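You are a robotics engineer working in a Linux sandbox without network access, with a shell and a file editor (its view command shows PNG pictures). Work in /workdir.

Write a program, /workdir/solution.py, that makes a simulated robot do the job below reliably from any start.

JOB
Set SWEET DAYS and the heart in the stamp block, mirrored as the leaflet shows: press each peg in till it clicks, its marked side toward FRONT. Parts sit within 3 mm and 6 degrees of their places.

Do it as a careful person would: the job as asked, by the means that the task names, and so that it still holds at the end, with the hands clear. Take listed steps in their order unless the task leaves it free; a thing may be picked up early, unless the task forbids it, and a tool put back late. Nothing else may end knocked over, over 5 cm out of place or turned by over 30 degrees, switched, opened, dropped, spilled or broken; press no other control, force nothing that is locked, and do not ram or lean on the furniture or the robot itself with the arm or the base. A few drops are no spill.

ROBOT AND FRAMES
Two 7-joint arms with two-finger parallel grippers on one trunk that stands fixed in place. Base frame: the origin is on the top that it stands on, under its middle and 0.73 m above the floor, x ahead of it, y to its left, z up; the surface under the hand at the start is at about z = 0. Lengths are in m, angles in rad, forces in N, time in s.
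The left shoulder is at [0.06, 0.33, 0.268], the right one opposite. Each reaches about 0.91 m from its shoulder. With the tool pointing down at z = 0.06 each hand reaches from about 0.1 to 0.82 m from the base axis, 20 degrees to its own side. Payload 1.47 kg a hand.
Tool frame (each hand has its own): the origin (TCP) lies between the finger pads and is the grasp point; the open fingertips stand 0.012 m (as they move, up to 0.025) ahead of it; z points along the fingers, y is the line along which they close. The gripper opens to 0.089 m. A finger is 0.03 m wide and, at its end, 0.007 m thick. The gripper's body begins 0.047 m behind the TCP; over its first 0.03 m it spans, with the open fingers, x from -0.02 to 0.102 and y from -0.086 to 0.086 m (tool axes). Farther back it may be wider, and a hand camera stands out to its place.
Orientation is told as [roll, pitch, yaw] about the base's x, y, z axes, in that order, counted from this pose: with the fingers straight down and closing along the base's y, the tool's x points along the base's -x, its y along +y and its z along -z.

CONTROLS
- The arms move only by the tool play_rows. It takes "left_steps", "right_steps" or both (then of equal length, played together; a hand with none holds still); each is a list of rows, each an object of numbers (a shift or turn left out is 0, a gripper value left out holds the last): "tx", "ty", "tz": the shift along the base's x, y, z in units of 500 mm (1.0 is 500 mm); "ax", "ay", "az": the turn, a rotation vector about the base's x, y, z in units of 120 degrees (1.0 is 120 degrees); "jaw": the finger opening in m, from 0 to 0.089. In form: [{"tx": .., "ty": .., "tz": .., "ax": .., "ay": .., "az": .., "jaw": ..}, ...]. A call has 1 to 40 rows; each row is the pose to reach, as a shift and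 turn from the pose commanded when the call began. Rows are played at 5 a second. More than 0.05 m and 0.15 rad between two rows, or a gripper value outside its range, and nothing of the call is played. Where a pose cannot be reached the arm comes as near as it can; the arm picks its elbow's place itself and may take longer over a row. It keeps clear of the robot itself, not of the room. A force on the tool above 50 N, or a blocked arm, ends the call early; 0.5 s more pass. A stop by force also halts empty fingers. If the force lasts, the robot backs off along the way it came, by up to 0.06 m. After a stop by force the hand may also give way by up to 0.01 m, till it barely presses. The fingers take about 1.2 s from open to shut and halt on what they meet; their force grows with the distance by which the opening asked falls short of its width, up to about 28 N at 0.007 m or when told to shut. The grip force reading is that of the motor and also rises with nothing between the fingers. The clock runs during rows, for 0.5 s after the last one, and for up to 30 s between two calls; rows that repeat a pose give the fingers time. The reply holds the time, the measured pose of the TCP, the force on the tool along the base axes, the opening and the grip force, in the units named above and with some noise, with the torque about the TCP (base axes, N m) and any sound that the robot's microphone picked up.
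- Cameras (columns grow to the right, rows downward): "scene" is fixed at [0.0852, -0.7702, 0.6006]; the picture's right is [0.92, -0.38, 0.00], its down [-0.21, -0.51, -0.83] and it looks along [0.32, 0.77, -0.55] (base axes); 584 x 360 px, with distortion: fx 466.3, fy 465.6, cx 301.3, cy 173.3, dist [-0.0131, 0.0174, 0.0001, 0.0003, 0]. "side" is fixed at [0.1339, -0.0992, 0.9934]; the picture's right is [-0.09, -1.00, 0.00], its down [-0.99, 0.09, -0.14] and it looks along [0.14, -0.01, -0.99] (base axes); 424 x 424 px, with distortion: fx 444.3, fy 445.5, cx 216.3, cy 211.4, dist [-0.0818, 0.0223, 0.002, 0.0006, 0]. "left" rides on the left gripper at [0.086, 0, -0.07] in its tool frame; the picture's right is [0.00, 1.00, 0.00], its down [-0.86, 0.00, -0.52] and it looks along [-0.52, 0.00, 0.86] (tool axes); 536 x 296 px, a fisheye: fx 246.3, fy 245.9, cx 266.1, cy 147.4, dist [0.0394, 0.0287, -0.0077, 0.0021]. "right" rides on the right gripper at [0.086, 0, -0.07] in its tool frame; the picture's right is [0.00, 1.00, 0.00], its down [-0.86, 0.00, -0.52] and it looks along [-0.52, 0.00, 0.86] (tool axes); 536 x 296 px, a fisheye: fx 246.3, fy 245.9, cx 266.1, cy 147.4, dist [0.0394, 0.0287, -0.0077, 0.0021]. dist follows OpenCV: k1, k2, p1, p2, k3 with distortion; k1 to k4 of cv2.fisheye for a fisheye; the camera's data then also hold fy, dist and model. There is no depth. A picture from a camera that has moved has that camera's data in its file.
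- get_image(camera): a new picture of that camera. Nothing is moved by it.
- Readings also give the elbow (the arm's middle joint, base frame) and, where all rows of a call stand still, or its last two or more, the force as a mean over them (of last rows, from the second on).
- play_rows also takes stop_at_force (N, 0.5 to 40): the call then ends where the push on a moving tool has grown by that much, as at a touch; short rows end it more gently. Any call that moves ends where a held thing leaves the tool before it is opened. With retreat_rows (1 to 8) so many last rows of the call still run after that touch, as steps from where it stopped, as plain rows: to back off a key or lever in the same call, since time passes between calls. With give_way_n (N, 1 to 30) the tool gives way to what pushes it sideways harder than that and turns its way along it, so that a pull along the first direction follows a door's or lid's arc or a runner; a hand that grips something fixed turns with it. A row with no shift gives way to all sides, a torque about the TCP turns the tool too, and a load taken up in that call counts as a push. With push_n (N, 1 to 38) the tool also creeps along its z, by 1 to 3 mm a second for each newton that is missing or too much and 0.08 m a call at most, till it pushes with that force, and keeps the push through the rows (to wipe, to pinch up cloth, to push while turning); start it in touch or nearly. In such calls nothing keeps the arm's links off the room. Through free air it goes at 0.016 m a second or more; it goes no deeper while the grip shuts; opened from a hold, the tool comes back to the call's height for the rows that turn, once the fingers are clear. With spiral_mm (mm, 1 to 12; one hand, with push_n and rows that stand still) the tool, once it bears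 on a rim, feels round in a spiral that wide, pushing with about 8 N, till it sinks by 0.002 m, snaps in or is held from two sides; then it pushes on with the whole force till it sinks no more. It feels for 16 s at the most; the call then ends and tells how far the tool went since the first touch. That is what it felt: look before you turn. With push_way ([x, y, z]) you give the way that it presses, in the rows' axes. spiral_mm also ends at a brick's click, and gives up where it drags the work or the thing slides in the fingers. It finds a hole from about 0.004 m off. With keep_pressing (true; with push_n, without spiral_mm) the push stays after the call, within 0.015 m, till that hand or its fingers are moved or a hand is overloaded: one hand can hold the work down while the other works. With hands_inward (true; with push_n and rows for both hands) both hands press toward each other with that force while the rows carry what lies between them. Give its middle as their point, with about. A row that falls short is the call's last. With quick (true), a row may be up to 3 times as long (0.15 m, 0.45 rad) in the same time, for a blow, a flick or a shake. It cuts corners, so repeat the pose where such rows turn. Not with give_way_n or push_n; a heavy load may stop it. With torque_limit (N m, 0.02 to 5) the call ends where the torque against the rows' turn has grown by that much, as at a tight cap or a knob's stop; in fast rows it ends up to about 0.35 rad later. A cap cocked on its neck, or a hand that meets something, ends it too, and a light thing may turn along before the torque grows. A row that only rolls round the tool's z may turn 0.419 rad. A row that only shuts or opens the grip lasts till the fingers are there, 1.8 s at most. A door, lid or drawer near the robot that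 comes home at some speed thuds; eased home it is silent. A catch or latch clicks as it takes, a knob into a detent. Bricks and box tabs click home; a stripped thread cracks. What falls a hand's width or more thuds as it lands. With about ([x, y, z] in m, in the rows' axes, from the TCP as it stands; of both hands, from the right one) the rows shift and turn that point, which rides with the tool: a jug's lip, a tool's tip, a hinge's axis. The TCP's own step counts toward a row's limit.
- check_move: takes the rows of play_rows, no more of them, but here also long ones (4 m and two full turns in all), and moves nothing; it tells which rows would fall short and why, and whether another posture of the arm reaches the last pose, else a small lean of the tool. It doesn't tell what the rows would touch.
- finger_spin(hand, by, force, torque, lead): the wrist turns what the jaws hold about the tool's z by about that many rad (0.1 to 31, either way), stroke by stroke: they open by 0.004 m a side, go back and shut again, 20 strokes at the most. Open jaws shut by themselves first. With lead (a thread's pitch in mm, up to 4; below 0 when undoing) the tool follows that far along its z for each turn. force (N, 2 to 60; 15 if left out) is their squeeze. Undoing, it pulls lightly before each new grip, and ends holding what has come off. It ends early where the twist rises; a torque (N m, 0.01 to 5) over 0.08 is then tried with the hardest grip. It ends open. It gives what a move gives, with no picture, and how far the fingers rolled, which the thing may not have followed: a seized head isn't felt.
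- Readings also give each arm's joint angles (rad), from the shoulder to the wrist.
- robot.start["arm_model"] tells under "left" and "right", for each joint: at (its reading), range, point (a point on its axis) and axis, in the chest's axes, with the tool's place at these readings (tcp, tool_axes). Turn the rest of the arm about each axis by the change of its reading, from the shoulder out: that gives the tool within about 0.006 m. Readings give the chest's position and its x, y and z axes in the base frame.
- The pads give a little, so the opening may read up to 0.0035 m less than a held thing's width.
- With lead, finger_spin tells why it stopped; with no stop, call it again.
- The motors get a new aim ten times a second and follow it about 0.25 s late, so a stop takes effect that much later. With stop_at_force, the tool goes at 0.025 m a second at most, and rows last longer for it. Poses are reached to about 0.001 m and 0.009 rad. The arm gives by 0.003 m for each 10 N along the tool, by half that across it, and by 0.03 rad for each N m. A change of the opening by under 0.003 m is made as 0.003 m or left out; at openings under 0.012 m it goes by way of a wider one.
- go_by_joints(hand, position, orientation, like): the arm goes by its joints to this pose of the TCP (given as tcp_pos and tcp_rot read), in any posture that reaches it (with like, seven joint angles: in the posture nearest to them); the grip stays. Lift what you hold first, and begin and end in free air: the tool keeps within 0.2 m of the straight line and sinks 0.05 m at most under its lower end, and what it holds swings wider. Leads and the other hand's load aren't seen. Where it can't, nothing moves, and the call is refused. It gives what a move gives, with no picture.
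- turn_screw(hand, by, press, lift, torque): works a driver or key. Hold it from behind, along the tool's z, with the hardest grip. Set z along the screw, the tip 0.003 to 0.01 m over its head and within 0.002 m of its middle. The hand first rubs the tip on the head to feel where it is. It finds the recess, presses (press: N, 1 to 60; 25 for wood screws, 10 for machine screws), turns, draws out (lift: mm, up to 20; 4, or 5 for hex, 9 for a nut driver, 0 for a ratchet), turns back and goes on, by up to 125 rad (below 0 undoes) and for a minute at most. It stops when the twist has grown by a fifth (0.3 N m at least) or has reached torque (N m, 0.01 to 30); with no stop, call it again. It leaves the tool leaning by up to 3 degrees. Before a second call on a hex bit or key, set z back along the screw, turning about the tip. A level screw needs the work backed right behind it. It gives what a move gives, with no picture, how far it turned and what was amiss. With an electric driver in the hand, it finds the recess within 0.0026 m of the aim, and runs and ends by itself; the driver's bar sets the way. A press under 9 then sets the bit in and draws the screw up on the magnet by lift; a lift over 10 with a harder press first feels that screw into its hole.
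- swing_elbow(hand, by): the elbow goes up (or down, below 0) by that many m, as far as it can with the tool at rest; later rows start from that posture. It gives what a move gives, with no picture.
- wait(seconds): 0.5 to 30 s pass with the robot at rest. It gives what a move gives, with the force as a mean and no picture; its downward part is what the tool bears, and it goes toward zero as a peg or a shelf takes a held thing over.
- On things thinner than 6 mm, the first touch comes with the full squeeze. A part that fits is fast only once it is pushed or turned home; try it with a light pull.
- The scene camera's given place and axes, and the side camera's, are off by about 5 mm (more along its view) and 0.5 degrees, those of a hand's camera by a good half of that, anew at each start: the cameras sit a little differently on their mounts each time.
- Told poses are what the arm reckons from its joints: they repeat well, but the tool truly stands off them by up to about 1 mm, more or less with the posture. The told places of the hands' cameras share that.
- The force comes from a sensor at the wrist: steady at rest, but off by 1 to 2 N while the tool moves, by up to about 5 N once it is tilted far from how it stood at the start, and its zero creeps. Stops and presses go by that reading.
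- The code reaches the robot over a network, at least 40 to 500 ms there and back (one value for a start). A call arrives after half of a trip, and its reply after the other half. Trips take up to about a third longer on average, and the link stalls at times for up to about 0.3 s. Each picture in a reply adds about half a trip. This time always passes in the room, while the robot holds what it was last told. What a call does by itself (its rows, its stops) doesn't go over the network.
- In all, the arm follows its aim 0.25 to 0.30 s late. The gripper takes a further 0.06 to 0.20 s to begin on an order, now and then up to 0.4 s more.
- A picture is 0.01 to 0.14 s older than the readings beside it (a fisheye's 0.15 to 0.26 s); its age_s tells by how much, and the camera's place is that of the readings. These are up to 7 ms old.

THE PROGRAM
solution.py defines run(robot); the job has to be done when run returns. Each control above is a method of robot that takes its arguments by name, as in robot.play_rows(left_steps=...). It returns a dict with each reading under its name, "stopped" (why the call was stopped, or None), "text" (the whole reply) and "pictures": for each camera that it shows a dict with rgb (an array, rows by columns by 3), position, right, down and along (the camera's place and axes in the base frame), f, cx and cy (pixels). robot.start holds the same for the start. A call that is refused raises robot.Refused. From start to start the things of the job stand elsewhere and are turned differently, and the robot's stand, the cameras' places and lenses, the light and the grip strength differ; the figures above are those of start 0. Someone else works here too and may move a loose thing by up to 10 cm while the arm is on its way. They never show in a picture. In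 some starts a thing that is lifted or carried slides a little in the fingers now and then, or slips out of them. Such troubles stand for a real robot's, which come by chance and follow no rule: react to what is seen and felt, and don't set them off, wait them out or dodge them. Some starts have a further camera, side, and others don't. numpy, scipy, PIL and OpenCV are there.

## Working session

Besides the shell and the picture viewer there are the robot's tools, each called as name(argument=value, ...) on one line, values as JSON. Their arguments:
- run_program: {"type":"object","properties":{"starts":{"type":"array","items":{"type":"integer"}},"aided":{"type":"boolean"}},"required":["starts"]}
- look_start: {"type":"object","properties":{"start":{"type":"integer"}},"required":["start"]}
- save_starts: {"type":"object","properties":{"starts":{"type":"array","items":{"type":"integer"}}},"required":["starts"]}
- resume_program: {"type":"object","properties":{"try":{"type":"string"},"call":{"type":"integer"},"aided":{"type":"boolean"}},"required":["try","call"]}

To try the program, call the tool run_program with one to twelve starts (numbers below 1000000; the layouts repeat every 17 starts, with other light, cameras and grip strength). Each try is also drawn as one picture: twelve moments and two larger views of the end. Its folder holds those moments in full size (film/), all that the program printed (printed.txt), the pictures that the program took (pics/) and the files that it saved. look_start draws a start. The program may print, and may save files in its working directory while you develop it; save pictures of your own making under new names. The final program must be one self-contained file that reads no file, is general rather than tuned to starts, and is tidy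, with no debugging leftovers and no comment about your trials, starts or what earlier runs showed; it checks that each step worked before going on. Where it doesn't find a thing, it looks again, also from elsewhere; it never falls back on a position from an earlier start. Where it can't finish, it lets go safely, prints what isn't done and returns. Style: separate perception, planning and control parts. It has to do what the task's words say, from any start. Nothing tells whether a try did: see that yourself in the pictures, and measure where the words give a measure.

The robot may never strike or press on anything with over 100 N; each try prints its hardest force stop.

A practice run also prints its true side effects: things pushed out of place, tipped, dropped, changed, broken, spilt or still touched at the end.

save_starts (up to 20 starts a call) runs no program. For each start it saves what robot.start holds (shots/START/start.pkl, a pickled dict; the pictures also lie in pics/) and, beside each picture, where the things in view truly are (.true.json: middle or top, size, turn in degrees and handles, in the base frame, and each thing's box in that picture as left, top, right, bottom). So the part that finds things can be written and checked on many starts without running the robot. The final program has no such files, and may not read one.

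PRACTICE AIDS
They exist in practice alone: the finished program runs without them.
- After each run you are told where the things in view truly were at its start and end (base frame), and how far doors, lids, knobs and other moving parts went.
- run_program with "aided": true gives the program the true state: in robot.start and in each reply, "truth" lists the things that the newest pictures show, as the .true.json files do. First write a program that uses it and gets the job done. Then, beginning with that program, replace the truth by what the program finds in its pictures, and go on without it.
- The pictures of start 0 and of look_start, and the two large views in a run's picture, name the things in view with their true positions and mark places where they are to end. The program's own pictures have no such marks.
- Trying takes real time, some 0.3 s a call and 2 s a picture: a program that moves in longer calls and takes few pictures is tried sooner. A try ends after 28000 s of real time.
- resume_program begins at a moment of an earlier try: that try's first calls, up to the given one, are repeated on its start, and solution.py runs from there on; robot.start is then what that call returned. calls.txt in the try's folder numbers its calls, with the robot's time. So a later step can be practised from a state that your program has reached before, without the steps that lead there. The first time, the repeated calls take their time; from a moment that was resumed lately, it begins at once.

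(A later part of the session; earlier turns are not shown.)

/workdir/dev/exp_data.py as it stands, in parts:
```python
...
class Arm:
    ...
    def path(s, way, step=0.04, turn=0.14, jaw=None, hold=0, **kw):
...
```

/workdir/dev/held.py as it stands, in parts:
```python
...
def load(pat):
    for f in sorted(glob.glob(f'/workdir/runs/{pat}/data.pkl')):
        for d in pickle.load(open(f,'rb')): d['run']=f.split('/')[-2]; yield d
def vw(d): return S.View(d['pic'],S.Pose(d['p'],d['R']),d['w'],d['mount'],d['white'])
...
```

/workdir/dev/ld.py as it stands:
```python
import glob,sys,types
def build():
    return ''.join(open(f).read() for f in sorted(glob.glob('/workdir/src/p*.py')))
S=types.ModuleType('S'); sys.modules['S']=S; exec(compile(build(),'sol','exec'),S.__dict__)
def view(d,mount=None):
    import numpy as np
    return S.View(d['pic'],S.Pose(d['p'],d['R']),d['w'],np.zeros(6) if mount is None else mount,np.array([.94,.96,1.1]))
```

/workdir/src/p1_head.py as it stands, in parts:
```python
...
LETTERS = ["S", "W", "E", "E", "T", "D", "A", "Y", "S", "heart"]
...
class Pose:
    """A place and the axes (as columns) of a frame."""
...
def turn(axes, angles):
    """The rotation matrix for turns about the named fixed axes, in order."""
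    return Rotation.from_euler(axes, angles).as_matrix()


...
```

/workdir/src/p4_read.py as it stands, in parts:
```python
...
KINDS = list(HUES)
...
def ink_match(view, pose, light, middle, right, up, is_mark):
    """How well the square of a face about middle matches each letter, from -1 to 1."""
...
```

```bash
cd /workdir; cat src/p7_job.py dev/dbg.py dev/mk.py
```

```text
# --------------------------------------------------------------------------
# Control: the job
# --------------------------------------------------------------------------

# Where the hand goes to look over its side of the board, in the block's frame.
LOOKOUTS = np.array([(0, 190, 190), (100, 190, 170), (-40, 250, 150), (60, 90, 150), (60, 280, 150)]) * MM


class Job:
    def __init__(self, robot):
        self.hands = [Hand(robot, side) for side in ("left", "right")]
        self.loose = []
        self.done = 0

    def use(self, hand):
        for other in self.hands:
            if other is not hand:
                other.park()
        return hand

    def calibrate(self, hand):
        """Find the block, and from several views of it how the camera sits on the hand."""
        for x, y in ((0.42, 0.12), (0.3, 0.1), (0.5, 0.05), (0.4, 0.25)):
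            self.use(hand).go_upright(np.array([x, y * hand.sign, 0.26]))
            views = [hand.look()]
            block, match = find_block(views[0])
            if match < 0.45:
                continue
            for roll in (-1.5, 0.0, 1.5):
                heading = bearing(block.p - hand.shoulder) / 2 + roll
                hand.travel(tool_pose(block.p, heading).at_height(TRAVEL_Z), 40 * MM)
                views.append(hand.look())
            block, mount, agreement = fit_block(views, block, range(len(SOCKETS)), np.zeros(6), True)
            if agreement > 0.55:
                hand.block, hand.mount, hand.white = block, mount, white_of(views[2], block)
                return
        raise Mishap("the stamp block wasn't found")

    def observe(self, hand):
        seen, unseen = update_pegs(self.loose, hand.look(), hand.block, range(self.done))
        self.loose = seen + unseen
        return seen

    def survey(self, hand, lookout):
        self.use(hand).go_upright(hand.block.to_world(lookout * [1, hand.sign, 1]))
        self.observe(hand)

    def hands_for(self, peg):
        """Both hands, the one that reaches the peg more easily first."""
        return sorted(self.hands, key=lambda hand: stretch(hand.shoulder, peg.pose.p))

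    def inspect(self, hand, guess):
        """Look closely at a peg till it is read for certain; None if that fails."""
        for pose in look_poses(hand.shoulder, guess):
            self.use(hand).travel(pose, 45 * MM)
            near = [peg for peg in self.observe(hand) if np.linalg.norm(peg.pose.p - guess.pose.p) < 20 * MM]
            if near and near[0].is_sure:
                return near[0]
            if not near and guess not in self.loose:
                return None
        return None

    def likeliest(self, letter, pegs):
        return max(pegs, key=lambda peg: peg.fit[letter] + 0.1 * peg.stands, default=None)

    def find(self, letter):
        """A loose peg with the letter, read from close by, and the hand that has seen it."""
        for turn_number, lookout in enumerate(LOOKOUTS):
            guess = self.likeliest(letter, self.loose)
            for hand in self.hands_for(guess) if guess else self.hands:
                self.survey(hand, lookout)
                tried = []
                while guess := self.likeliest(letter, [
                        peg for peg in self.loose
                        if peg.fit[letter] > -0.3 * (1 + turn_number) and self.hands_for(peg)[0] is hand
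                        and all(np.linalg.norm(peg.pose.p - place) > 15 * MM for place in tried)]):
                    tried.append(guess.pose.p)
                    peg = self.inspect(hand, guess)
                    if peg and peg.letter == letter:
                        return peg
        raise Mishap(f"no peg {letter} was found")

    def planner(self, hand, peg):
        return Planner(hand.shoulder, hand.block, self.done, [other for other in self.loose if other is not peg])

    def advance(self, letter):
        """Bring the next peg one step nearer to its socket."""
        peg = self.find(letter)
        for hand in self.hands_for(peg):
            if hand.is_parked:
                self.survey(hand, LOOKOUTS[0])
                peg = self.inspect(hand, peg)
                if not peg:
                    raise Mishap("the peg was lost from view")
            planner = self.planner(hand, peg)
            if plan := hand.first_in_reach(planner.onward(peg)):
                return self.set_peg(hand, plan) if peg.stands else self.move_peg(hand, plan)
            if plan := hand.first_in_reach(planner.shifting(peg)):
                return self.move_peg(hand, plan)
        raise Mishap(f"no way was found to grip peg {letter}")

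    def move_peg(self, hand, plan):
        """Take a peg and put it down on the mat."""
        hand.take(plan)
        self.loose.remove(plan.peg)
        hand.travel(plan.release.shifted(12 * MM * UP))
        hand.look()
        hand.feel_toward(plan.release.shifted(-3 * MM * UP), 3)
        self.loose.append(replace(plan.peg, pose=plan.release @ plan.grip))
        hand.let_go(plan.width)

    def set_peg(self, hand, plan):
        """Take a standing peg and press it into the next socket."""
        hand.take(plan)
        self.loose.remove(plan.peg)
        grip = plan.grip
        hand.travel(plan.release.shifted(32 * MM * UP))
        view = hand.look()
        view.hide((hand.pose @ grip).to_world(1.3 * PEG_CORNERS))
        for body in block_bodies(hand.block, range(self.done))[2:]:
            view.hide(body)
        block, _, agreement = fit_block([view], hand.block, range(self.done, len(SOCKETS)), hand.mount, False)
        if agreement > 0.55:
            hand.block = block
        home = hand.block @ seat(self.done) @ grip.inverse()
        hand.move([home.shifted((SOCKET_DEPTH + 3 * MM) * UP)])
        reply = hand.play([hand.pose], push_n=22, spiral_mm=4)
        hand.let_go(plan.width)
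        self.done += 1

    def work(self):
        for hand in self.hands:
            hand.park()
        for hand in self.hands:
            self.calibrate(hand)
            self.survey(hand, LOOKOUTS[0])
        steps = 0
        while self.done < len(LETTERS):
            before = self.done
            try:
                self.advance(LETTERS[self.done])
            except Mishap as mishap:
                print(f"{LETTERS[self.done]}: {mishap}")
                for hand in self.hands:
                    if not hand.is_parked:
                        hand.let_go(27 * MM)
            steps = steps + 1 if self.done == before else 0
            if steps > 8:
                raise Mishap(f"peg {LETTERS[self.done]} could not be set")


def run(robot):
    job = Job(robot)
    try:
        job.work()
    except (Mishap, robot.Refused) as trouble:
        print(f"Not done: {trouble}. Still to set: {' '.join(LETTERS[job.done:])}")
    for hand in job.hands:
        hand.park()


# ---- DEV LOGGING (not in the final program) ----
import pickle as _pk, time as _tm, traceback as _tb
np.set_printoptions(precision=1, suppress=True, linewidth=220)
_LOG=open('log.txt','w'); _DATA=[]; _ST=dict(t=0,truth=None,n=0,job=None,calls=0)
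def _log(*a): print('%3d %5.1f'%(_ST['calls'],_ST['t']),*a,file=_LOG,flush=True)
def _ps(p): return '%s h%.0f t%.0f'%(p.p*1000,np.degrees(wrap(heading_of(p))),np.degrees(tilt_of(p)))
def _near(p):
    T=[t for t in (_ST['truth'] or []) if 'peg' in t['name']]
    if not T: return ''
    t=min(T,key=lambda t:np.linalg.norm(np.array(t['centre'])-p)); return '| true %s d%s yaw %s tilt %s'%(t['name'][:4],(np.array(t['centre'])-p)*1000,t['yaw'],t['tilt'])
_note=Hand.note
def note(self,r):
    _note(self,r); _ST['t']=r.get('t',0); self.r=r
    return r
Hand.note=note
class _Robot:
    def __init__(s,robot): s.robot=robot; s.start=robot.start; s.Refused=robot.Refused
    def __getattr__(s,name):
        def call(**kw):
            _ST['calls']+=1
            try: r=getattr(s.robot,name)(**kw)
            except s.Refused as e: _log('REFUSED',name,e); raise
            if name=='check_move':
                if not r['text'].startswith('every row'): _log('check:',r['text'][:150])
                return r
            if name=='get_image': _ST['pic']=r; _ST['truth']=r.get('truth'); return r
            if name=='wait': return r
            side=kw.get('hand') or kw.get('camera') or ('left' if 'left_steps' in kw else 'right')
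            _ST['t']=r['t']
            if r.get('stopped') or r.get('heard') or 'push_n' in kw or 'stop_at_force' in kw or 'out of reach' in r['text'] or r[side+'_elbow'][2]<0.42:
                _log('  ',name,side,np.array(r[side+'_tcp_pos'])*1000,'F',np.array(r[side+'_wrist_force']),'w%.1f'%(r[side+'_width']*1000),'elb',np.array(r[side+'_elbow'])*100,'q',np.array(r[side+'_joint angles']),(r.get('stopped') or '').split('): ')[-1][:44],r.get('heard') or '',[v for k,v in r.items() if 'first touch' in k] or '','OUT OF REACH' if 'out of reach' in r['text'] else '')
            return r
        return call
def _wrap(owner,name,before=None,after=None):
    f=getattr(owner,name) if not isinstance(owner,dict) else owner[name]
    def g(*a,**k):
        if before: before(*a,**k)
        r=f(*a,**k)
        if after: after(r,*a,**k)
        return r
    if isinstance(owner,dict): owner[name]=g
    else: setattr(owner,name,g)
def _looked(v,h):
    import inspect
    _DATA.append(dict(tag=inspect.stack()[2].function,call=_ST['calls'],side=h.side,pic=_ST['pic']['pictures'][h.side],truth=_ST['truth'],p=h.pose.p,R=h.pose.axes,w=h.opening,mount=h.mount,white=h.white,block=None if h.block is None else (h.block.p,h.block.axes),done=_ST['job'].done,grip=_ST.get('grip')))
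    if h.opening<0.029 and _ST.get('grip') is not None:
        g=h.pose@Pose(*_ST['grip']); _log('held',g.p*1000,_near(g.p))
_wrap(Hand,'look',after=_looked)
def _take(h,plan):
    _ST['grip']=(plan.grip.p,plan.grip.axes); _log('TAKE',h.side,plan.peg.letter,'grasp',_ps(plan.grasp),'tw%.0f'%np.degrees(twist(h.shoulder,plan.grasp)),'release',_ps(plan.release),'tw%.0f'%np.degrees(twist(h.shoulder,plan.release)))
_wrap(Hand,'take',before=_take)
_wrap(Job,'inspect',after=lambda p,j,h,g:_log('inspect',h.side,g.letter,'->',*( (p.letter,'stands' if p.stands else 'lies' if p.lies else 'head',p.pose.p*1000,'yaw %.0f'%np.degrees(wrap(bearing(p.pose.axes[:,0])-np.pi/2) if p.stands else bearing(p.pose.axes[:,2])),_near(p.pose.p)) if p else (None,))))
_wrap(Job,'survey',after=lambda r,j,h,l:_log('survey',h.side,len(j.loose),[p.letter for p in j.loose]))
_wrap(globals(),'fit_block',after=lambda r,*a:_log('block',r[0].p*1000,'%.2f'%np.degrees(bearing(r[0].axes[:,0])),'agree %.2f'%r[2],*( (r[1][:3]*1000,) if a[4] else ())))
_wrap(Job,'__init__',after=lambda r,j,robot:_ST.update(job=j))
_wrap(Mishap,'__init__',before=lambda s,m:_log('MISHAP',m))
_run=run
def run(robot):
    t0=_tm.process_time()
    try: _run(_Robot(robot))
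    except Exception: _log(_tb.format_exc()); print(_tb.format_exc()[-600:])
    _log('end cpu %.0f'%(_tm.process_time()-t0)); _pk.dump(_DATA,open('data.pkl','wb'))
import glob,sys
s=''.join(open(f).read() for f in sorted(glob.glob('/workdir/src/p*.py')))
if 'dbg' in sys.argv: s+=open('/workdir/dev/dbg.py').read()
compile(s,'solution.py','exec'); open('/workdir/solution.py','w').write(s); print(len(s.splitlines()),'lines')
```

```bash
cd /workdir; ls runs; grep -n -B6 -A4 MISHAP runs/010_start4/log.txt | cut -c1-250 | head -90
```

```text
002_start0
003_start0
004_start0
005_start2
006_start2
007_start17
007_start18
007_start20
007_start21
007_start23
007_start24
007_start26
007_start27
007_start29
007_start31
007_start32
007_start33
008_start15
008_start2
009_start15
010_start0
010_start1
010_start10
010_start14
010_start15
010_start3
010_start4
010_start6
83-282 405.5 block [360.7   1.   47. ] 0.58 agree 0.98
84-284 409.6    play_rows right [335.8 -17.1  76.8] F [-0.9 -1.8  2.2] w18.0 elb [ 11.5 -27.3  55.5] q [ 0.7  0.1  0.2  2.4 -0.   0.6 -0.7] it sank and bears again, or is held from two snap [[-0.0002, 0.0, -0.0077]] 
85-292 418.6 survey left 3 ['Y', 'S', 'heart']
86-295 422.4 inspect left Y -> Y lies [314.9 222.1  27. ] yaw 112 | true gree d[ 0.1 -0.1 -0. ] yaw 112.0 tilt 90
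87-296 422.4 TAKE left Y grasp [308.4 238.1  50.7] h112 t-30 tw132 release [387.4 245.   48.9] h49 t60 tw63
88-299 430.8    play_rows left [308.3 239.3  71.4] F [ 0.  -0.4 -0.3] w30.9 elb [-4.2 30.4 54.6] q [-0.1 -0.5  0.3  3.1  1.2  0.6  1.1]    OUT OF REACH
89:300 432.2 MISHAP the fingers didn't close on the peg
90-306 439.3 survey left 3 ['Y', 'S', 'heart']
91-309 442.5 inspect left Y -> Y lies [315.2 221.7  27. ] yaw 112 | true gree d[-0.2  0.3 -0. ] yaw 112.0 tilt 90
92-310 442.5 TAKE left Y grasp [308.7 237.8  50.7] h112 t-30 tw132 release [387.4 245.   48.9] h49 t60 tw63
93-313 450.6    play_rows left [308.5 237.4  77.8] F [-0.1 -0.1 -0.4] w30.9 elb [-5.3 29.8 54.2] q [-0.1 -0.6  0.3  3.1  1.2  0.7  1.1]    OUT OF REACH
94:314 451.9 MISHAP the fingers didn't close on the peg
95-320 459.1 survey left 3 ['Y', 'S', 'heart']
96-323 462.2 inspect left Y -> Y lies [315.2 221.9  27. ] yaw 112 | true gree d[-0.2  0.1 -0. ] yaw 112.0 tilt 90
97-324 462.2 TAKE left Y grasp [308.7 238.   50.7] h112 t-30 tw132 release [387.4 245.   48.9] h49 t60 tw63
98-327 470.5    play_rows left [308.8 238.1  77.3] F [-0.2  0.1 -0.3] w30.9 elb [-5.2 30.  54.2] q [-0.1 -0.6  0.3  3.1  1.2  0.7  1.1]    OUT OF REACH
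99:328 471.9 MISHAP the fingers didn't close on the peg
100-334 478.4 survey left 3 ['Y', 'S', 'heart']
101-337 481.5 inspect left Y -> Y lies [315.3 221.7  27. ] yaw 111 | true gree d[-0.3  0.3 -0. ] yaw 112.0 tilt 90
102-338 481.5 TAKE left Y grasp [309.1 237.9  50.7] h111 t-30 tw131 release [387.4 245.   48.9] h49 t60 tw63
103-341 490.7    play_rows left [308.7 237.7  50. ] F [ 0.1  0.1 -0.4] w30.9 elb [ 0.  31.  55.9] q [-0.1 -0.4  0.3  3.   1.4  0.5  0.9]    
```

```bash
cd /workdir; for k in 10 15; do echo == $k; grep -n -B5 -A7 MISHAP runs/010_start$k/log.txt | cut -c1-230; done; cat dev/held.py
```

```text
== 10
52-195 329.1 survey left 5 ['heart', 'A', 'S', 'Y', 'D']
53-198 333.4 inspect left D -> D stands [314.7 135.1  31.5] yaw -87 | true blue d[ 0.3 -0.1  0.5] yaw -90.0 tilt 0
54-199 333.4 TAKE left D grasp [314.4 140.1  57. ] h-87 t-0 tw-50 release [284.9 -91.4  77. ] h-90 t0 tw-28
55-201 338.9    play_rows left [315.  139.7  57.2] F [0.6 0.3 0.5] w30.8 elb [ 7.3 33.3 56.5] q [ 0.9 -0.2 -0.2  2.8 -0.1  0.5 -0.8]    
56-204 344.3    play_rows left [285.1 -92.  117.7] F [0.5 0.5 0.7] w0.0 elb [10.8 23.9 54.8] q [ 1.1  0.2 -0.   2.2 -0.   0.8 -0.5] the held thing left the tool; the commanded    
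57:204 344.3 MISHAP the left hand didn't arrive: stopped in row 9 (left hand): the held thing left the tool; the commanded pose is now the measured one
58-210 351.9 survey left 5 ['A', 'S', 'Y', 'D', 'heart']
59-216 359.4 survey right 5 ['heart', 'A', 'D', 'S', 'Y']
60-219 364.0 inspect right D -> D lies [191.3 -57.4  27. ] yaw 0 | true blue d[-0.3  1.4 -0. ] yaw -89.0 tilt 90
61-220 364.0 TAKE right D grasp [191.3 -57.4  48. ] h0 t0 tw-64 release [224.4 107.4  48. ] h-11 t-0 tw-80
62-222 370.2    play_rows right [190.5 -57.1  48.3] F [-0.2 -0.4  0.3] w30.8 elb [  3.  -31.4  56.4] q [ 0.6 -0.2  0.6  2.8  0.2  0.5  0.9]    
63-227 377.1 held [223.7 108.1  39.1] | true blue d[ 0.3 -0.1 -0.1] yaw -100.0 tilt 90
64-228 379.3    play_rows right [224.7 107.5  48.4] F [-0.2 -0.6  1.3] w18.0 elb [ 16.  -22.6  52.8] q [ 0.6  0.4  0.6  2.2 -0.3  0.6  1.6] the force on the tool changed by as much as    
--
113-386 634.9 survey right 1 ['heart']
114-389 639.4 inspect right heart -> heart lies [ 315.6 -221.2   27. ] yaw -71 | true red  d[-0.6  0.2 -0. ] yaw -73.0 tilt 90
115-390 639.4 TAKE right heart grasp [ 321.1 -237.6   50.7] h-71 t-30 tw-91 release [ 408.3 -267.5   48.9] h-74 t60 tw-84
116-393 650.1    play_rows right [ 320.7 -237.6   50.8] F [ 0.3 -0.4  0.9] w30.8 elb [  7.6 -33.7  56.5] q [ 0.2 -0.1 -0.2  2.8  0.7  0.8  0.7]    
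117-396 655.3    play_rows right [ 400.4 -265.3  124.4] F [ 0.3 -0.1  0.5] w0.0 elb [  3.7 -32.2  56.5] q [ 0.  -0.2  0.2  2.6  0.1  0.8  1.4] the held thing left the tool; the commanded    
118:396 655.3 MISHAP the right hand didn't arrive: stopped in row 7 (right hand): the held thing left the tool; the commanded pose is now the measured one
119-404 667.1 survey left 0 []
120-410 674.5 survey right 1 ['heart']
121-413 678.3 inspect right heart -> heart lies [ 355.5 -294.7   27. ] yaw 111 | true red  d[-0.5  0.7 -0. ] yaw 103.0 tilt 90
122-414 678.3 TAKE right heart grasp [ 349.3 -278.5   50.7] h111 t-30 tw101 release [ 378.5 -208.3   48.9] h105 t60 tw84
123-417 688.3    play_rows right [ 349.5 -279.3   50.4] F [ 0.1 -0.3  0.6] w30.8 elb [  7.6 -32.3  56.5] q [ 0.5 -0.1 -0.   2.8 -0.9  0.7 -0.7]    
124-422 697.0 held [ 372.9 -185.3   43.9] | true red  d[-0.9  1.3  0.1] yaw 105.0 tilt 2
125-423 699.2    play_rows right [ 378.2 -208.3   48.8] F [ 0.6 -0.1  2.3] w18.0 elb [ 22.3 -24.6  50.2] q [ 0.7  0.5 -0.9  2.4  1.2  1.6 -2.9] the force on the tool changed by as much as    
== 15
91-308 482.6 survey left 2 ['S', 'heart']
92-311 485.9 inspect left S -> S lies [435.6 259.   27. ] yaw 42 | true pink d[ 0.4  0.  -0. ] yaw 42.0 tilt 90
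93-312 485.9 TAKE left S grasp [448.6 270.5  50.7] h42 t-30 tw50 release [472.7 300.9  48.9] h59 t60 tw63
94-314 492.2    play_rows left [448.6 270.3  50.8] F [ 0.  -0.8  0.9] w30.8 elb [20.7 33.2 52.7] q [-0.   0.3 -0.   2.2  0.4  1.1  0.4]    
95-317 498.1    play_rows left [472.9 301.1 125.3] F [1.5 0.7 1.5] w0.0 elb [10.  31.2 56.2] q [ 0.1 -0.   0.3  2.5 -1.1  0.9  2.2] the held thing left the tool; the commanded    
96:317 498.1 MISHAP the left hand didn't arrive: stopped in row 13 (left hand): the held thing left the tool; the commanded pose is now the measured one
97-325 508.9 survey right 1 ['heart']
98-331 515.1 survey left 1 ['heart']
99-337 522.1 survey right 1 ['heart']
100-343 530.0 survey left 2 ['S', 'heart']
101-346 533.0 inspect left S -> S lies [486.3 322.9  27. ] yaw 59 | true pink d[-0.3  0.1 -0. ] yaw -121.0 tilt 90
102-347 533.0 TAKE left S grasp [486.3 322.9  48. ] h-31 t-0 tw-30 release [442.9 321.   48. ] h-41 t-0 tw-40
103-349 538.6    play_rows left [485.9 322.8  47.7] F [ 0.3 -0.1  0.4] w40.0 elb [16.5 33.1 54.7] q [-0.   0.2  0.   2.4 -0.   0.5 -0.5]    
import sys,pickle,glob; sys.path.insert(0,'/workdir/dev')
from ld import *; import numpy as np, cv2
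def load(pat):
    for f in sorted(glob.glob(f'/workdir/runs/{pat}/data.pkl')):
        for d in pickle.load(open(f,'rb')): d['run']=f.split('/')[-2]; yield d
def vw(d): return S.View(d['pic'],S.Pose(d['p'],d['R']),d['w'],d['mount'],d['white'])
def draw(v,pose,name,sc=3,half=45,at=None):
    c=v.project(pose.p if at is None else at); A=np.array([[sc,0,-sc*(c[0]-half)],[0,sc,-sc*(c[1]-half)]],float)
    im=cv2.warpAffine(v.rgb.astype(np.uint8),A,(2*half*sc,2*half*sc),flags=cv2.INTER_CUBIC)
    q=v.project(pose.to_world(S.PEG_CORNERS))*sc+A[:,2]
    for p,k in zip(q,S.PEG_CORNERS): cv2.circle(im,tuple(int(round(x)) for x in p),2,((255,0,0) if k[0]<0 else (255,255,0)) if k[2]>0 else (0,255,0),-1)
    cv2.putText(im,name,(2,12),0,0.4,(255,255,0)); return im
def sheet(tiles,n=6,out='/workdir/pics/m.png'):
    tiles=list(tiles)
    while len(tiles)%n: tiles.append(tiles[0]*0)
    cv2.imwrite(out,np.vstack([np.hstack(tiles[i:i+n]) for i in range(0,len(tiles),n)])[...,::-1])
if __name__=='__main__':
    T=[]
    for d in load(sys.argv[1]):
        if d['w']<0.029 and d['grip'] is not None:
            v=vw(d); T.append(draw(v,v.tool@S.Pose(*d['grip']),'%d %s'%(d['call'],d['tag'])))
    sheet(T[:12])
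```

```bash
cd /workdir; sed -n 97,130p runs/010_start15/log.txt | cut -c1-200; for k in 0 1 3 4 6 10 14 15; do echo == $k $(grep -c snap runs/010_start$k/log.txt) $(tail -1 runs/010_start$k/log.txt); done; grep -h held runs/010*/log.txt | grep -v MISH | grep -v play_rows | cut -c1-120 | awk '{print}' | sed 's/.*true//' | head -130 | paste - - - 
```

```text
325 508.9 survey right 1 ['heart']
331 515.1 survey left 1 ['heart']
337 522.1 survey right 1 ['heart']
343 530.0 survey left 2 ['S', 'heart']
346 533.0 inspect left S -> S lies [486.3 322.9  27. ] yaw 59 | true pink d[-0.3  0.1 -0. ] yaw -121.0 tilt 90
347 533.0 TAKE left S grasp [486.3 322.9  48. ] h-31 t-0 tw-30 release [442.9 321.   48. ] h-41 t-0 tw-40
349 538.6    play_rows left [485.9 322.8  47.7] F [ 0.3 -0.1  0.4] w40.0 elb [16.5 33.1 54.7] q [-0.   0.2  0.   2.4 -0.   0.5 -0.5]    
354 544.1 held [442.8 320.9  39.3] | true pink d[0.2 0.1 0.7] yaw -50.0 tilt 90
355 546.0    play_rows left [443.2 321.3  47.8] F [0.  0.  1.5] w26.8 elb [13.4 32.9 55.6] q [-0.   0.1  0.   2.6 -0.   0.5 -0.7] the force on the tool changed by as much as    
361 552.4 survey left 2 ['S', 'heart']
364 555.7 inspect left S -> S lies [442.9 321.   27. ] yaw 50 | true pink d[ 0.1  0.  -0. ] yaw 49.0 tilt 90
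365 555.7 TAKE left S grasp [454.  334.3  50.7] h50 t-30 tw50 release [453.7 341.7  48.9] h65 t60 tw63
367 562.2    play_rows left [454.  334.9  49.8] F [-0.2  0.   0.7] w30.8 elb [20.9 34.8 52.5] q [-0.1  0.4 -0.1  2.1  0.4  1.1  0.4]    
372 570.1 held [464.7 362.9  44. ] | true pink d[-0.7  0.1 -0. ] yaw -116.0 tilt 0
373 571.9    play_rows left [454.  340.9  49.4] F [1.2 0.4 3.1] w18.0 elb [19.9 30.  53. ] q [ 0.1  0.3  0.4  2.5 -1.4  1.2  2.8] the force on the tool changed by as much as    
379 580.0 survey left 2 ['heart', 'S']
389 596.7 inspect left S -> S stands [464.  363.3  31.5] yaw -117 | true pink d[-1.  -0.3  0.5] yaw -116.0 tilt 0
390 596.7 check: left hand would fall short: row 7, 8, 9, 10, 11, 12, 13 (row 7: joint 2, 7 at its end (1 is at the shoulder); short by 0.002 m and 0.698 rad; another 
391 596.7 TAKE left S grasp [466.3 367.7  57. ] h63 t0 tw57 release [336.4 127.7  77. ] h90 t0 tw126
393 601.9    play_rows left [465.8 367.6  57.3] F [-0.2 -0.1  0.5] w30.8 elb [14.4 33.6 55.4] q [-0.   0.1 -0.   2.5  0.   0.6  1. ]    
398 608.4 held [337.2 122.   84. ] | true pink d[-0.2 -1.  -2. ] yaw -90.0 tilt 0
398 608.4 block [360.8 100.   47. ] 0.37 agree 0.96
400 613.8    play_rows left [336.2 128.7  79.1] F [-1.3  0.4  2.7] w18.0 elb [ 5.5 30.8 56.5] q [ 0.2 -0.2  0.4  2.7  0.1  0.6  2.1] it sank and bears again, or is held from two snap [[-0.0002, 0.0003
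408 625.1 survey right 1 ['heart']
411 628.8 inspect right heart -> heart stands [365.  -83.9  31.5] yaw -90 | true red  d[ 0.  -1.1  0.5] yaw -90.0 tilt 0
412 628.8 TAKE right heart grasp [365.  -78.9  57. ] h90 t0 tw51 release [335.9 151.4  77. ] h90 t0 tw30
414 633.7    play_rows right [364.5 -79.4  56.8] F [-0.1 -0.5 -0.1] w30.8 elb [ 11.6 -28.2  55.6] q [ 0.8  0.1 -0.1  2.5  0.   0.5 -0.9]    
419 640.0 held [336.3 146.7  83.6] | true red  d[-0.3 -0.7  0.4] yaw -90.0 tilt 0
419 640.0 block [359.9 100.3  47. ] 0.27 agree 0.88
421 645.0    play_rows right [336.  151.6  76.7] F [-0.7 -0.9  1.9] w18.0 elb [ 15.3 -17.4  50.4] q [ 1.   0.5  0.   1.9 -0.   0.8 -0.5] it sank and bears again, or is held from two snap [[-0.0003, 0.
425 650.6 end cpu 13
== 0 10 275 402.9 end cpu 7
== 1 10 381 601.5 end cpu 12
== 3 10 319 471.9 end cpu 9
== 4 10 455 656.1 end cpu 14
== 6 10 330 515.4 end cpu 9
== 10 10 447 743.5 end cpu 13
== 14 10 319 509.2 end cpu 9
== 15 10 425 650.6 end cpu 13
 pink d[-0.4  0.3 -0. ] yaw -90.0 tilt 0	 teal d[ 0.  -1.   0.4] yaw -90.0 tilt 0	 yell d[-0.6  1.4 -0.5] yaw -91.0 tilt 0
 yell d[-0.1 -0.8  0.3] yaw 68.0 tilt 1	 yell d[-0.4  1.   0.9] yaw -90.0 tilt 0	 purp d[-0.7 -1.   1.3] yaw -90.0 tilt 0
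 blue d[-0.2 -0.1 -0.3] yaw -90.0 tilt 0	 oran d[-0.1 -0.3 -0.2] yaw -90.0 tilt 1	 gree d[-0.3 -0.3 -0.2] yaw -90.0 tilt 1
 pink d[-0.8  0.6 -0.3] yaw -90.0 tilt 2	 red  d[ 0.6 -1.8 -0.1] yaw -90.0 tilt 1	 pink d[-0.6  0.1  0.3] yaw -90.0 tilt 1
 teal d[ 0.1 -1.4  0.6] yaw -90.0 tilt 0	 yell d[0.  0.1 0.7] yaw -90.0 tilt 0	 yell d[-0.   0.4 -0.7] yaw -85.0 tilt 91
 yell d[-0.3  0.5  0.9] yaw -93.0 tilt 0	 yell d[-0.7  0.3  0.2] yaw -90.0 tilt 0	 purp d[ 0.9  1.2 -0.1] yaw -90.0 tilt 0
 blue d[ 0.1 -0.2  0.4] yaw 33.0 tilt 89	 blue d[-0.7  0.   1.3] yaw -118.0 tilt 0	 blue d[-0.6 -0.9  0.5] yaw -90.0 tilt 0
 oran d[ 0.4 -0.8  0.5] yaw -91.0 tilt 0	 gree d[-0.3  0.2 -0.5] yaw -90.0 tilt 1	 pink d[-0.5 -0.2 -0.3] yaw 52.0 tilt 90
 pink d[-0.6 -0.6  0.3] yaw 55.0 tilt 1	 pink d[-0.7  0.7 -0.2] yaw -91.0 tilt 0	 red  d[-0.4 -0.5  0.6] yaw 149.0 tilt 1
 red  d[-0.1 -0.6 -0.3] yaw -91.0 tilt 0	 pink d[ 0.3 -0.1  0.1] yaw -90.0 tilt 1	 teal d[ 0.6  0.8 -1. ] yaw -90.0 tilt 1
 yell d[ 0.1 -1.8 -0. ] yaw -90.0 tilt 0	 yell d[ 0.2 -0.2  0.2] yaw -90.0 tilt 1	 purp d[-0.5  1.  -0. ] yaw -94.0 tilt 89
 purp d[-0.6 -0.3  0.7] yaw 116.0 tilt 0	 purp d[-0.1 -2.1 -0.3] yaw -90.0 tilt 1	 blue d[ 0.3 -0.1 -0.1] yaw -100.0 tilt 90
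 blue d[-0.7 -0.5  1.6] yaw 168.0 tilt 1	 blue d[-0.2  0.6 -1.6] yaw -90.0 tilt 0	 oran d[ 0.2 -0.2  0.5] yaw -90.0 tilt 0
 gree d[-0.5  0.5  0.1] yaw -90.0 tilt 1	 pink d[ 0.2 -0.5  0.2] yaw 42.0 tilt 90	 pink d[-0.8 -1.3  2. ] yaw -147.0 tilt 0
 pink d[-0.3 -0.9  0.1] yaw -90.0 tilt 0	 red  d[-0.9  1.3  0.1] yaw 105.0 tilt 2	 red  d[ 0.3 -0.9 -0.1] yaw -90.0 tilt 0
 pink d[ 0.  -0.6 -0.3] yaw -90.0 tilt 0	 teal d[-0.1 -0.3  0.1] yaw -90.0 tilt 0	 yell d[ 0.3 -0.7  0.3] yaw -90.0 tilt 1
 yell d[-0.1  0.1 -0.6] yaw -90.0 tilt 1	 purp d[-0.   1.1  0.4] yaw -90.0 tilt 0	 blue d[ 0.4 -0.1 -0.5] yaw -90.0 tilt 1
 oran d[ 0.  -0.3  0.4] yaw -160.0 tilt 90	 oran d[-0.3 -0.3  0.8] yaw -59.0 tilt 1	 oran d[ 0.4 -0.8  0.4] yaw -89.0 tilt 1
 gree d[-0.3 -1.4  0.5] yaw -90.0 tilt 0	 pink d[ 0.3  0.  -0.8] yaw -90.0 tilt 0	 red  d[-0.3 -0.   0.7] yaw -71.0 tilt 0
 red  d[-0.3 -0.7  1. ] yaw -90.0 tilt 0	 pink d[0.2 1.3 0.3] yaw -90.0 tilt 1	 teal d[-0.7  0.5 -0.6] yaw 125.0 tilt 0
 teal d[-0.2 -0.5  0.7] yaw -90.0 tilt 1	 yell d[ 0.2  0.2 -2.5] yaw -90.0 tilt 0	 yell d[-0.4  0.2 -1.2] yaw -64.0 tilt 1
 yell d[-0.3  0.8  0.2] yaw -89.0 tilt 0	 purp d[-0.9  0.8  0. ] yaw -90.0 tilt 0	 blue d[-0.2  1.4 -0.3] yaw -95.0 tilt 0
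 blue d[-0.4 -0.5  0.5] yaw -90.0 tilt 1	 oran d[-0.2 -1.1  0.7] yaw -91.0 tilt 0	 gree d[-0.4 -0.2 -0.2] yaw -37.0 tilt 90
 gree d[-0.6 -0.2 -0.3] yaw -95.0 tilt 1	 gree d[-0.3 -0.2 -3.5] yaw -90.0 tilt 0	 pink d[0.2 0.1 0.7] yaw -50.0 tilt 90
 pink d[-0.7  0.1 -0. ] yaw -116.0 tilt 0	 pink d[-0.2 -1.  -2. ] yaw -90.0 tilt 0	 red  d[-0.3 -0.7  0.4] yaw -90.0 tilt 0
 pink d[-0.1  0.4  0.8] yaw -106.0 tilt 1	 pink d[ 0.5 -0.4  0.5] yaw -89.0 tilt 0	 teal d[-0.6  0.2 -0.4] yaw -90.0 tilt 1
 yell d[0.1 0.2 0.1] yaw -90.0 tilt 1	 yell d[-0.3 -0.9 -0.3] yaw -90.0 tilt 0	 purp d[-0.5  0.8 -0.9] yaw -90.0 tilt 0
 blue d[ 0.3 -1.1  0.1] yaw -90.0 tilt 1	 oran d[-0.1 -0.5 -0.5] yaw -90.0 tilt 0	 gree d[-0.1  0.4 -0. ] yaw -64.0 tilt 0
 gree d[ 0.2 -0.8 -0.7] yaw -89.0 tilt 1	 pink d[-0.   0.1 -0.8] yaw -74.0 tilt 1	 pink d[-0.3 -0.2 -0.1] yaw -90.0 tilt 1
 red  d[-0.1 -0.4 -2.3] yaw -90.0 tilt 0	 pink d[0.2 0.6 0.1] yaw -36.0 tilt 90	 pink d[-0.  -0.3  0.6] yaw -139.0 tilt 0
 pink d[-0.4  0.   0.2] yaw -90.0 tilt 1	 teal d[ 1.4 -0.5  0.3] yaw 146.0 tilt 90	 teal d[-0.6  0.3  1.7] yaw 114.0 tilt 0
 teal d[-0.4  1.4  0.2] yaw -90.0 tilt 0	 yell d[ 0.3  0.3 -0.3] yaw -90.0 tilt 0	 yell d[-0.8  2.   0.3] yaw -90.0 tilt 1
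 purp d[ 0.  -0.6 -2.5] yaw -90.0 tilt 0	 blue d[-0.1  0.3  0.8] yaw -131.0 tilt 0	 blue d[ 0.3 -0.5  0.2] yaw -90.0 tilt 0
 oran d[-0.1 -0.5 -0.6] yaw -90.0 tilt 0	 gree d[-0.  -0.1  0.1] yaw -131.0 tilt 1	 gree d[-0.2 -0.2  0.4] yaw -91.0 tilt 1
 pink d[ 0.2 -0.4  0.3] yaw -110.0 tilt 0	 pink d[-0.3  0.5  0. ] yaw -89.0 tilt 0	 red  d[-0.  -0.1 -0. ] yaw 138.0 tilt 0
 red  d[ 0.1 -0.2  1.1] yaw -89.0 tilt 0	 pink d[-0.  -0.5  0.3] yaw -90.0 tilt 1	 teal d[-0.  -0.2 -0.9] yaw -90.0 tilt 0
 yell d[ 0.2  0.9 -1. ] yaw -90.0 tilt 0	 yell d[-0.1  0.4  0.5] yaw -155.0 tilt 1	 yell d[ 0.3  0.1 -0.5] yaw -90.0 tilt 1
 purp d[ 0.4  0.2 -0.3] yaw 104.0 tilt 1	 purp d[0.6 0.9 0.6] yaw -90.0 tilt 0	 blue d[0.5 0.1 0.8] yaw -137.0 tilt 90
 blue d[0.3 0.3 1.1] yaw 25.0 tilt 0	 blue d[ 0.5  0.6 -0.4] yaw -90.0 tilt 0	 oran d[-0.3 -1.1 -0. ] yaw -90.0 tilt 1
 gree d[0.  0.8 0.2] yaw -90.0 tilt 1	 pink d[-0.   1.1 -1. ] yaw -90.0 tilt 0	 red  d[-0.1 -1.  -0.4] yaw -90.0 tilt 0
```

View /workdir/runs/010_start15/film.png

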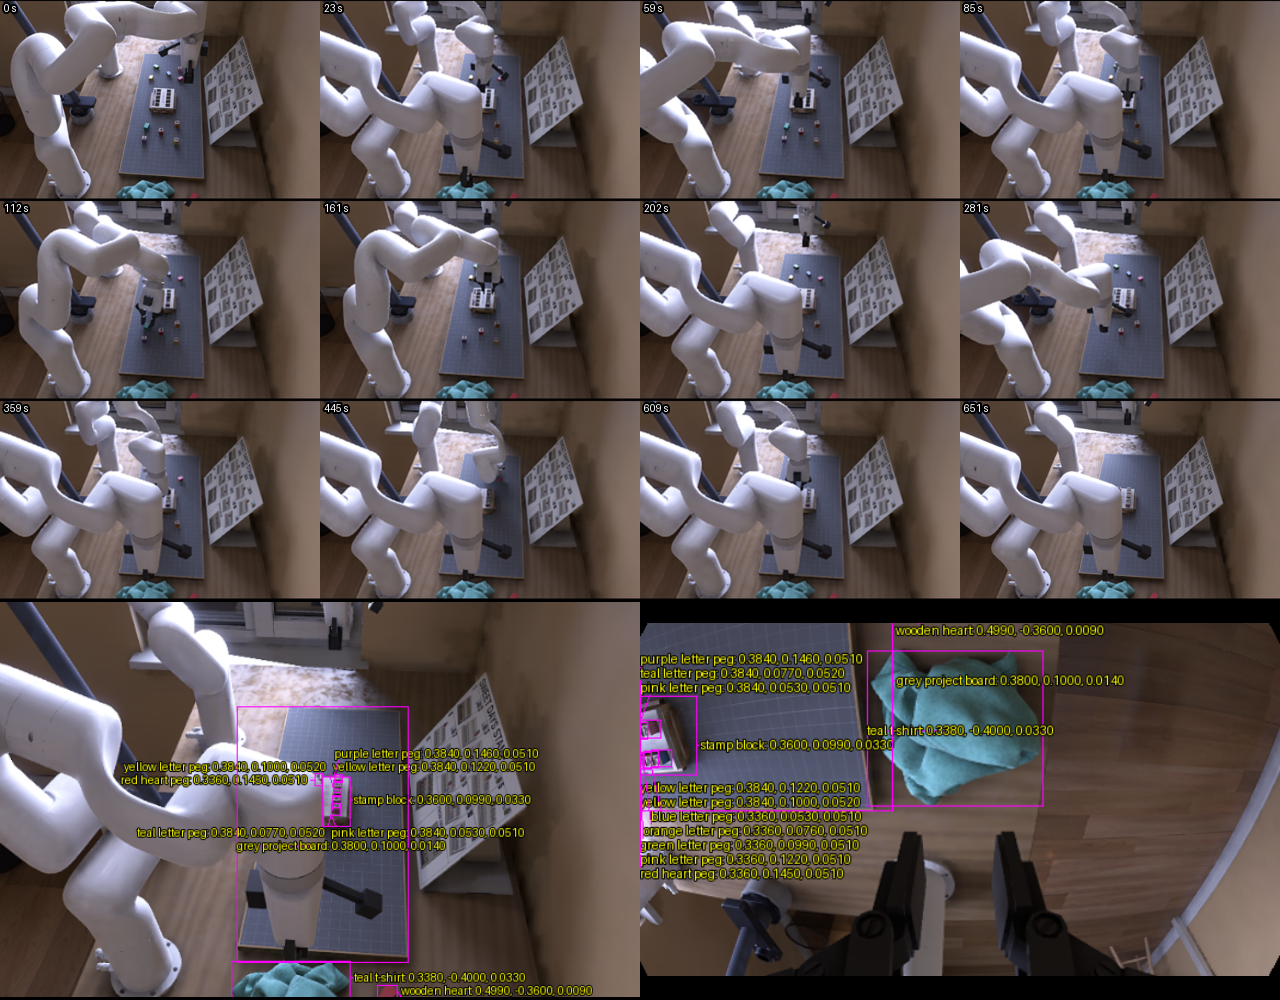

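```bash
cd /workdir
ls -la --time-style=full-iso runs/010_start*/log.txt runs/009*/log.txt| awk '{print $7,$9}'; python dev/held.py '010_start15'; cat dev/kin.py | head -40; python - <<'E'
import pickle,numpy as np
import glob
f=glob.glob('/workdir/shots/*/start.pkl')[0]
s=pickle.load(open(f,'rb')); m=s['arm_model']['left']
for k,v in m.items(): print(k,np.round(v,3).tolist())
E
```

```text
15:10:35.947132188 runs/009_start15/log.txt
15:16:54.199146012 runs/010_start0/log.txt
15:18:17.936915262 runs/010_start1/log.txt
15:19:20.228748159 runs/010_start10/log.txt
15:17:38.591566787 runs/010_start14/log.txt
15:18:47.763150163 runs/010_start15/log.txt
15:17:32.215147402 runs/010_start3/log.txt
15:18:50.604706484 runs/010_start4/log.txt
15:17:53.331148174 runs/010_start6/log.txt
import numpy as np, pickle
from scipy.spatial.transform import Rotation as Rot
R0 = np.diag([-1.0, 1.0, -1.0])
def rot(rpy): return Rot.from_euler('xyz', rpy).as_matrix() @ R0
def tilt(yaw,t): return rot([0,t,yaw])
class Kin:
    def __init__(s,st,side):
        m=st['arm_model'][side]; s.at=np.array(m['at']); s.rng=np.array(m['range']); o=np.array(st['chest position'])
        s.pt=np.array(m['point'])+o; s.ax=np.array(m['axis']); s.ax/=np.linalg.norm(s.ax,axis=1)[:,None]
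        s.tcp=np.array(m['tcp'])+o; s.R=np.array(m['tool_axes']).T
    def fk(s,q):
        R=np.eye(3); t=np.zeros(3); P=[];A=[]
        Rs=Rot.from_rotvec(s.ax*(q-s.at)[:,None]).as_matrix()
        for i in range(7):
            P.append(R@s.pt[i]+t); A.append(R@s.ax[i])
            t=t+R@(s.pt[i]-Rs[i]@s.pt[i]); R=R@Rs[i]
        return R@s.tcp+t,R@s.R,np.array(P),np.array(A)
    def ik(s,p,R,q,pref=None,it=60):
        q=np.array(q,float)
        for k in range(it):
            tp,tR,P,A=s.fk(q)
            e=np.r_[p-tp,0.3*Rot.from_matrix(R@tR.T).as_rotvec()]
            J=np.vstack([np.cross(A,tp-P).T,0.3*A.T])
            Ji=J.T@np.linalg.inv(J@J.T+1e-4*np.eye(6))
            d=Ji@e
            if pref is not None and k<it-10: d+= (np.eye(7)-Ji@J)@(pref-q)*0.2
            d*=min(1,0.3/(np.abs(d).max()+1e-9))
            q=np.clip(q+d,s.rng[:,0]+0.05,s.rng[:,1]-0.05)
            if pref is None and np.linalg.norm(e)<1e-4: break
        return q,np.linalg.norm(e)
at [-0.644, -0.386, 0.35, 2.163, 0.133, 1.345, 2.795]
range [[-3.054, 3.054], [-2.025, 2.059], [-3.054, 3.054], [-0.052, 3.159], [-3.054, 3.054], [-1.658, 3.107], [-3.054, 3.054]]
point [[0.06, 0.33, 0.0], [0.06, 0.33, 0.0], [-0.028, 0.264, 0.272], [0.019, 0.277, 0.29], [0.353, 0.387, 0.288], [0.353, 0.387, 0.288], [0.424, 0.412, 0.191]]
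axis [[0.0, 0.0, -1.0], [-0.6, 0.8, 0.0], [0.301, 0.226, -0.926], [-0.31, 0.942, 0.129], [-0.916, -0.332, 0.224], [-0.34, 0.94, 0.0], [0.0, 0.0, 1.0]]Traceback (most recent call last):
  File "<stdin>", line 5, in <module>
    return _wrapfunc(a, 'round', decimals=decimals, out=out)
    return _wrapit(obj, method, *args, **kwds)
    result = getattr(arr, method)(*args, **kwds)
numpy._core._exceptions._UFuncOutputCastingError: Cannot cast ufunc 'multiply' output from dtype('float64') to dtype('bool') with casting rule 'same_kind'
```

View /workdir/pics/m.png

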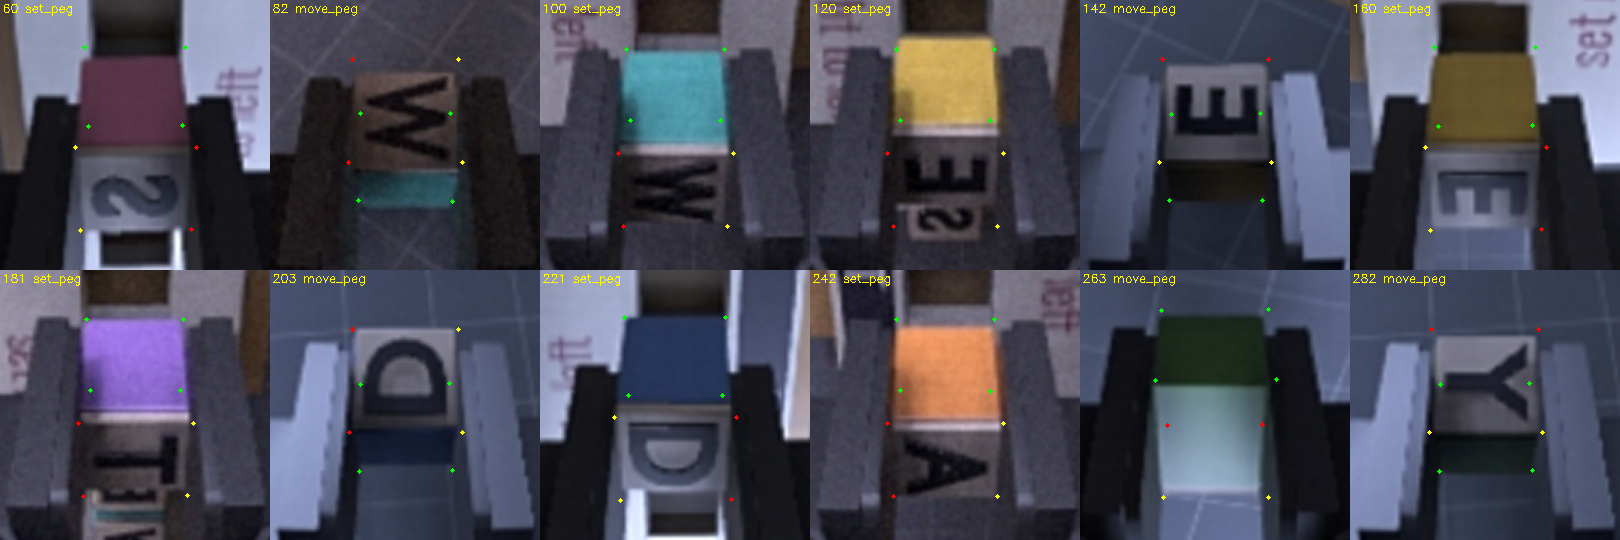

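```bash
cd /workdir; cat dev/ld.py; grep -h "elb" runs/010*/log.txt | sed 's/.*play_rows \(left\|right\).*elb \[\([^]]*\)\].*/\1 \2/' | awk '{print $4, $0}' | sort -n | head -5; grep -m2 -i -A3 "snap" runs/010_start0/calls.txt | cut -c1-600 | head; ls runs/010_start0 | head -20
cat > dev/t_hand.py <<'E'
import sys; sys.path.insert(0,'/workdir/dev')
from held import *
np.set_printoptions(precision=2,suppress=True,linewidth=200)
x,y,z=np.eye(3)
R=[]
for d in load(sys.argv[1]):
    if d['tag']!='set_peg': continue
    v=vw(d); pose=v.tool@S.Pose(*d['grip']); letter=S.LETTERS[d['done']]
    light=np.log(np.stack([v.rgb.mean(axis=2), v.rgb.min(axis=2)], axis=2) + 10)
    sh=np.arange(-8,5,2)*1e-3
    M=np.array([[S.ink_match(v,S.Pose(pose.p+s*z,pose.axes@S.turn('z',k*np.pi/2)),light,z*S.PEG_HALF,y,x,False) for s in sh] for k in range(4)])
    ki=S.KINDS.index(letter); own=M[0,:,ki].max(); s=sh[M[0,:,ki].argmax()]
    B=M.max(axis=1); B[0,ki]=-1
    if letter=='S': B[2,ki]=-1
    k,j=np.unravel_index(B.argmax(),B.shape)
    R.append((own-B.max(),own,s*1e3,letter,d['run'],d['call'],k,S.KINDS[j],M[2,:,ki].max()))
for r in sorted(R)[:14]: print('%.2f own %.2f shift %d %s %s %d rival rot%d %s  half-turn %.2f'%r)
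print(len(R),'min own',min(r[1] for r in R), np.unique([round(r[2]) for r in R],return_counts=True))
print([round(r[1]-r[8],2) for r in R if r[3]=='S'])
E
python dev/t_hand.py '010*'
```

```text
import glob,sys,types
def build():
    return ''.join(open(f).read() for f in sorted(glob.glob('/workdir/src/p*.py')))
S=types.ModuleType('S'); sys.modules['S']=S; exec(compile(build(),'sol','exec'),S.__dict__)
def view(d,mount=None):
    import numpy as np
    return S.View(d['pic'],S.Pose(d['p'],d['R']),d['w'],np.zeros(6) if mount is None else mount,np.array([.94,.96,1.1]))
41.1 left -7.2 10.5 41.1
41.1 left -7.2 10.5 41.1
41.8 left -7.7 11.3 41.8
48.2 left -10.9  45.   48.2
48.7 left 25.9 36.2 48.7
calls.txt
data.pkl
film
film.png
log.txt
pics
printed.txt
solution.py
-0.05 own 0.70 shift 0 T 010_start6 184 rival rot2 T  half-turn 0.76
-0.04 own 0.73 shift 0 E 010_start1 157 rival rot2 T  half-turn 0.33
-0.03 own 0.78 shift 0 E 010_start14 126 rival rot2 T  half-turn 0.44
-0.02 own 0.75 shift 0 E 010_start15 160 rival rot2 T  half-turn 0.34
-0.02 own 0.80 shift 0 E 010_start4 179 rival rot2 T  half-turn 0.40
0.01 own 0.77 shift 0 E 010_start3 145 rival rot2 T  half-turn 0.40
0.01 own 0.80 shift 0 E 010_start6 144 rival rot2 T  half-turn 0.40
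0.02 own 0.71 shift 0 S 010_start15 60 rival rot2 T  half-turn 0.69
0.03 own 0.80 shift 0 D 010_start14 168 rival rot2 T  half-turn 0.46
0.04 own 0.84 shift 0 A 010_start1 258 rival rot2 Y  half-turn 0.35
0.06 own 0.85 shift 2 A 010_start15 242 rival rot2 Y  half-turn 0.29
0.07 own 0.74 shift 0 S 010_start1 335 rival rot0 E  half-turn 0.73
0.07 own 0.87 shift 0 A 010_start6 263 rival rot2 Y  half-turn 0.29
0.07 own 0.86 shift 0 A 010_start3 208 rival rot2 Y  half-turn 0.32
80 min own 0.7040385 (array([-6, -4, -2,  0,  2]), array([ 1,  1, 11, 57, 10]))
[np.float32(0.01), np.float32(0.0), np.float32(0.02), np.float32(0.01), np.float32(0.02), np.float32(0.0), np.float32(0.03), np.float32(0.0), np.float32(0.02), np.float32(0.02), np.float32(0.02), np.float32(0.02), np.float32(0.01), np.float32(0.0), np.float32(0.01), np.float32(0.02)]
```

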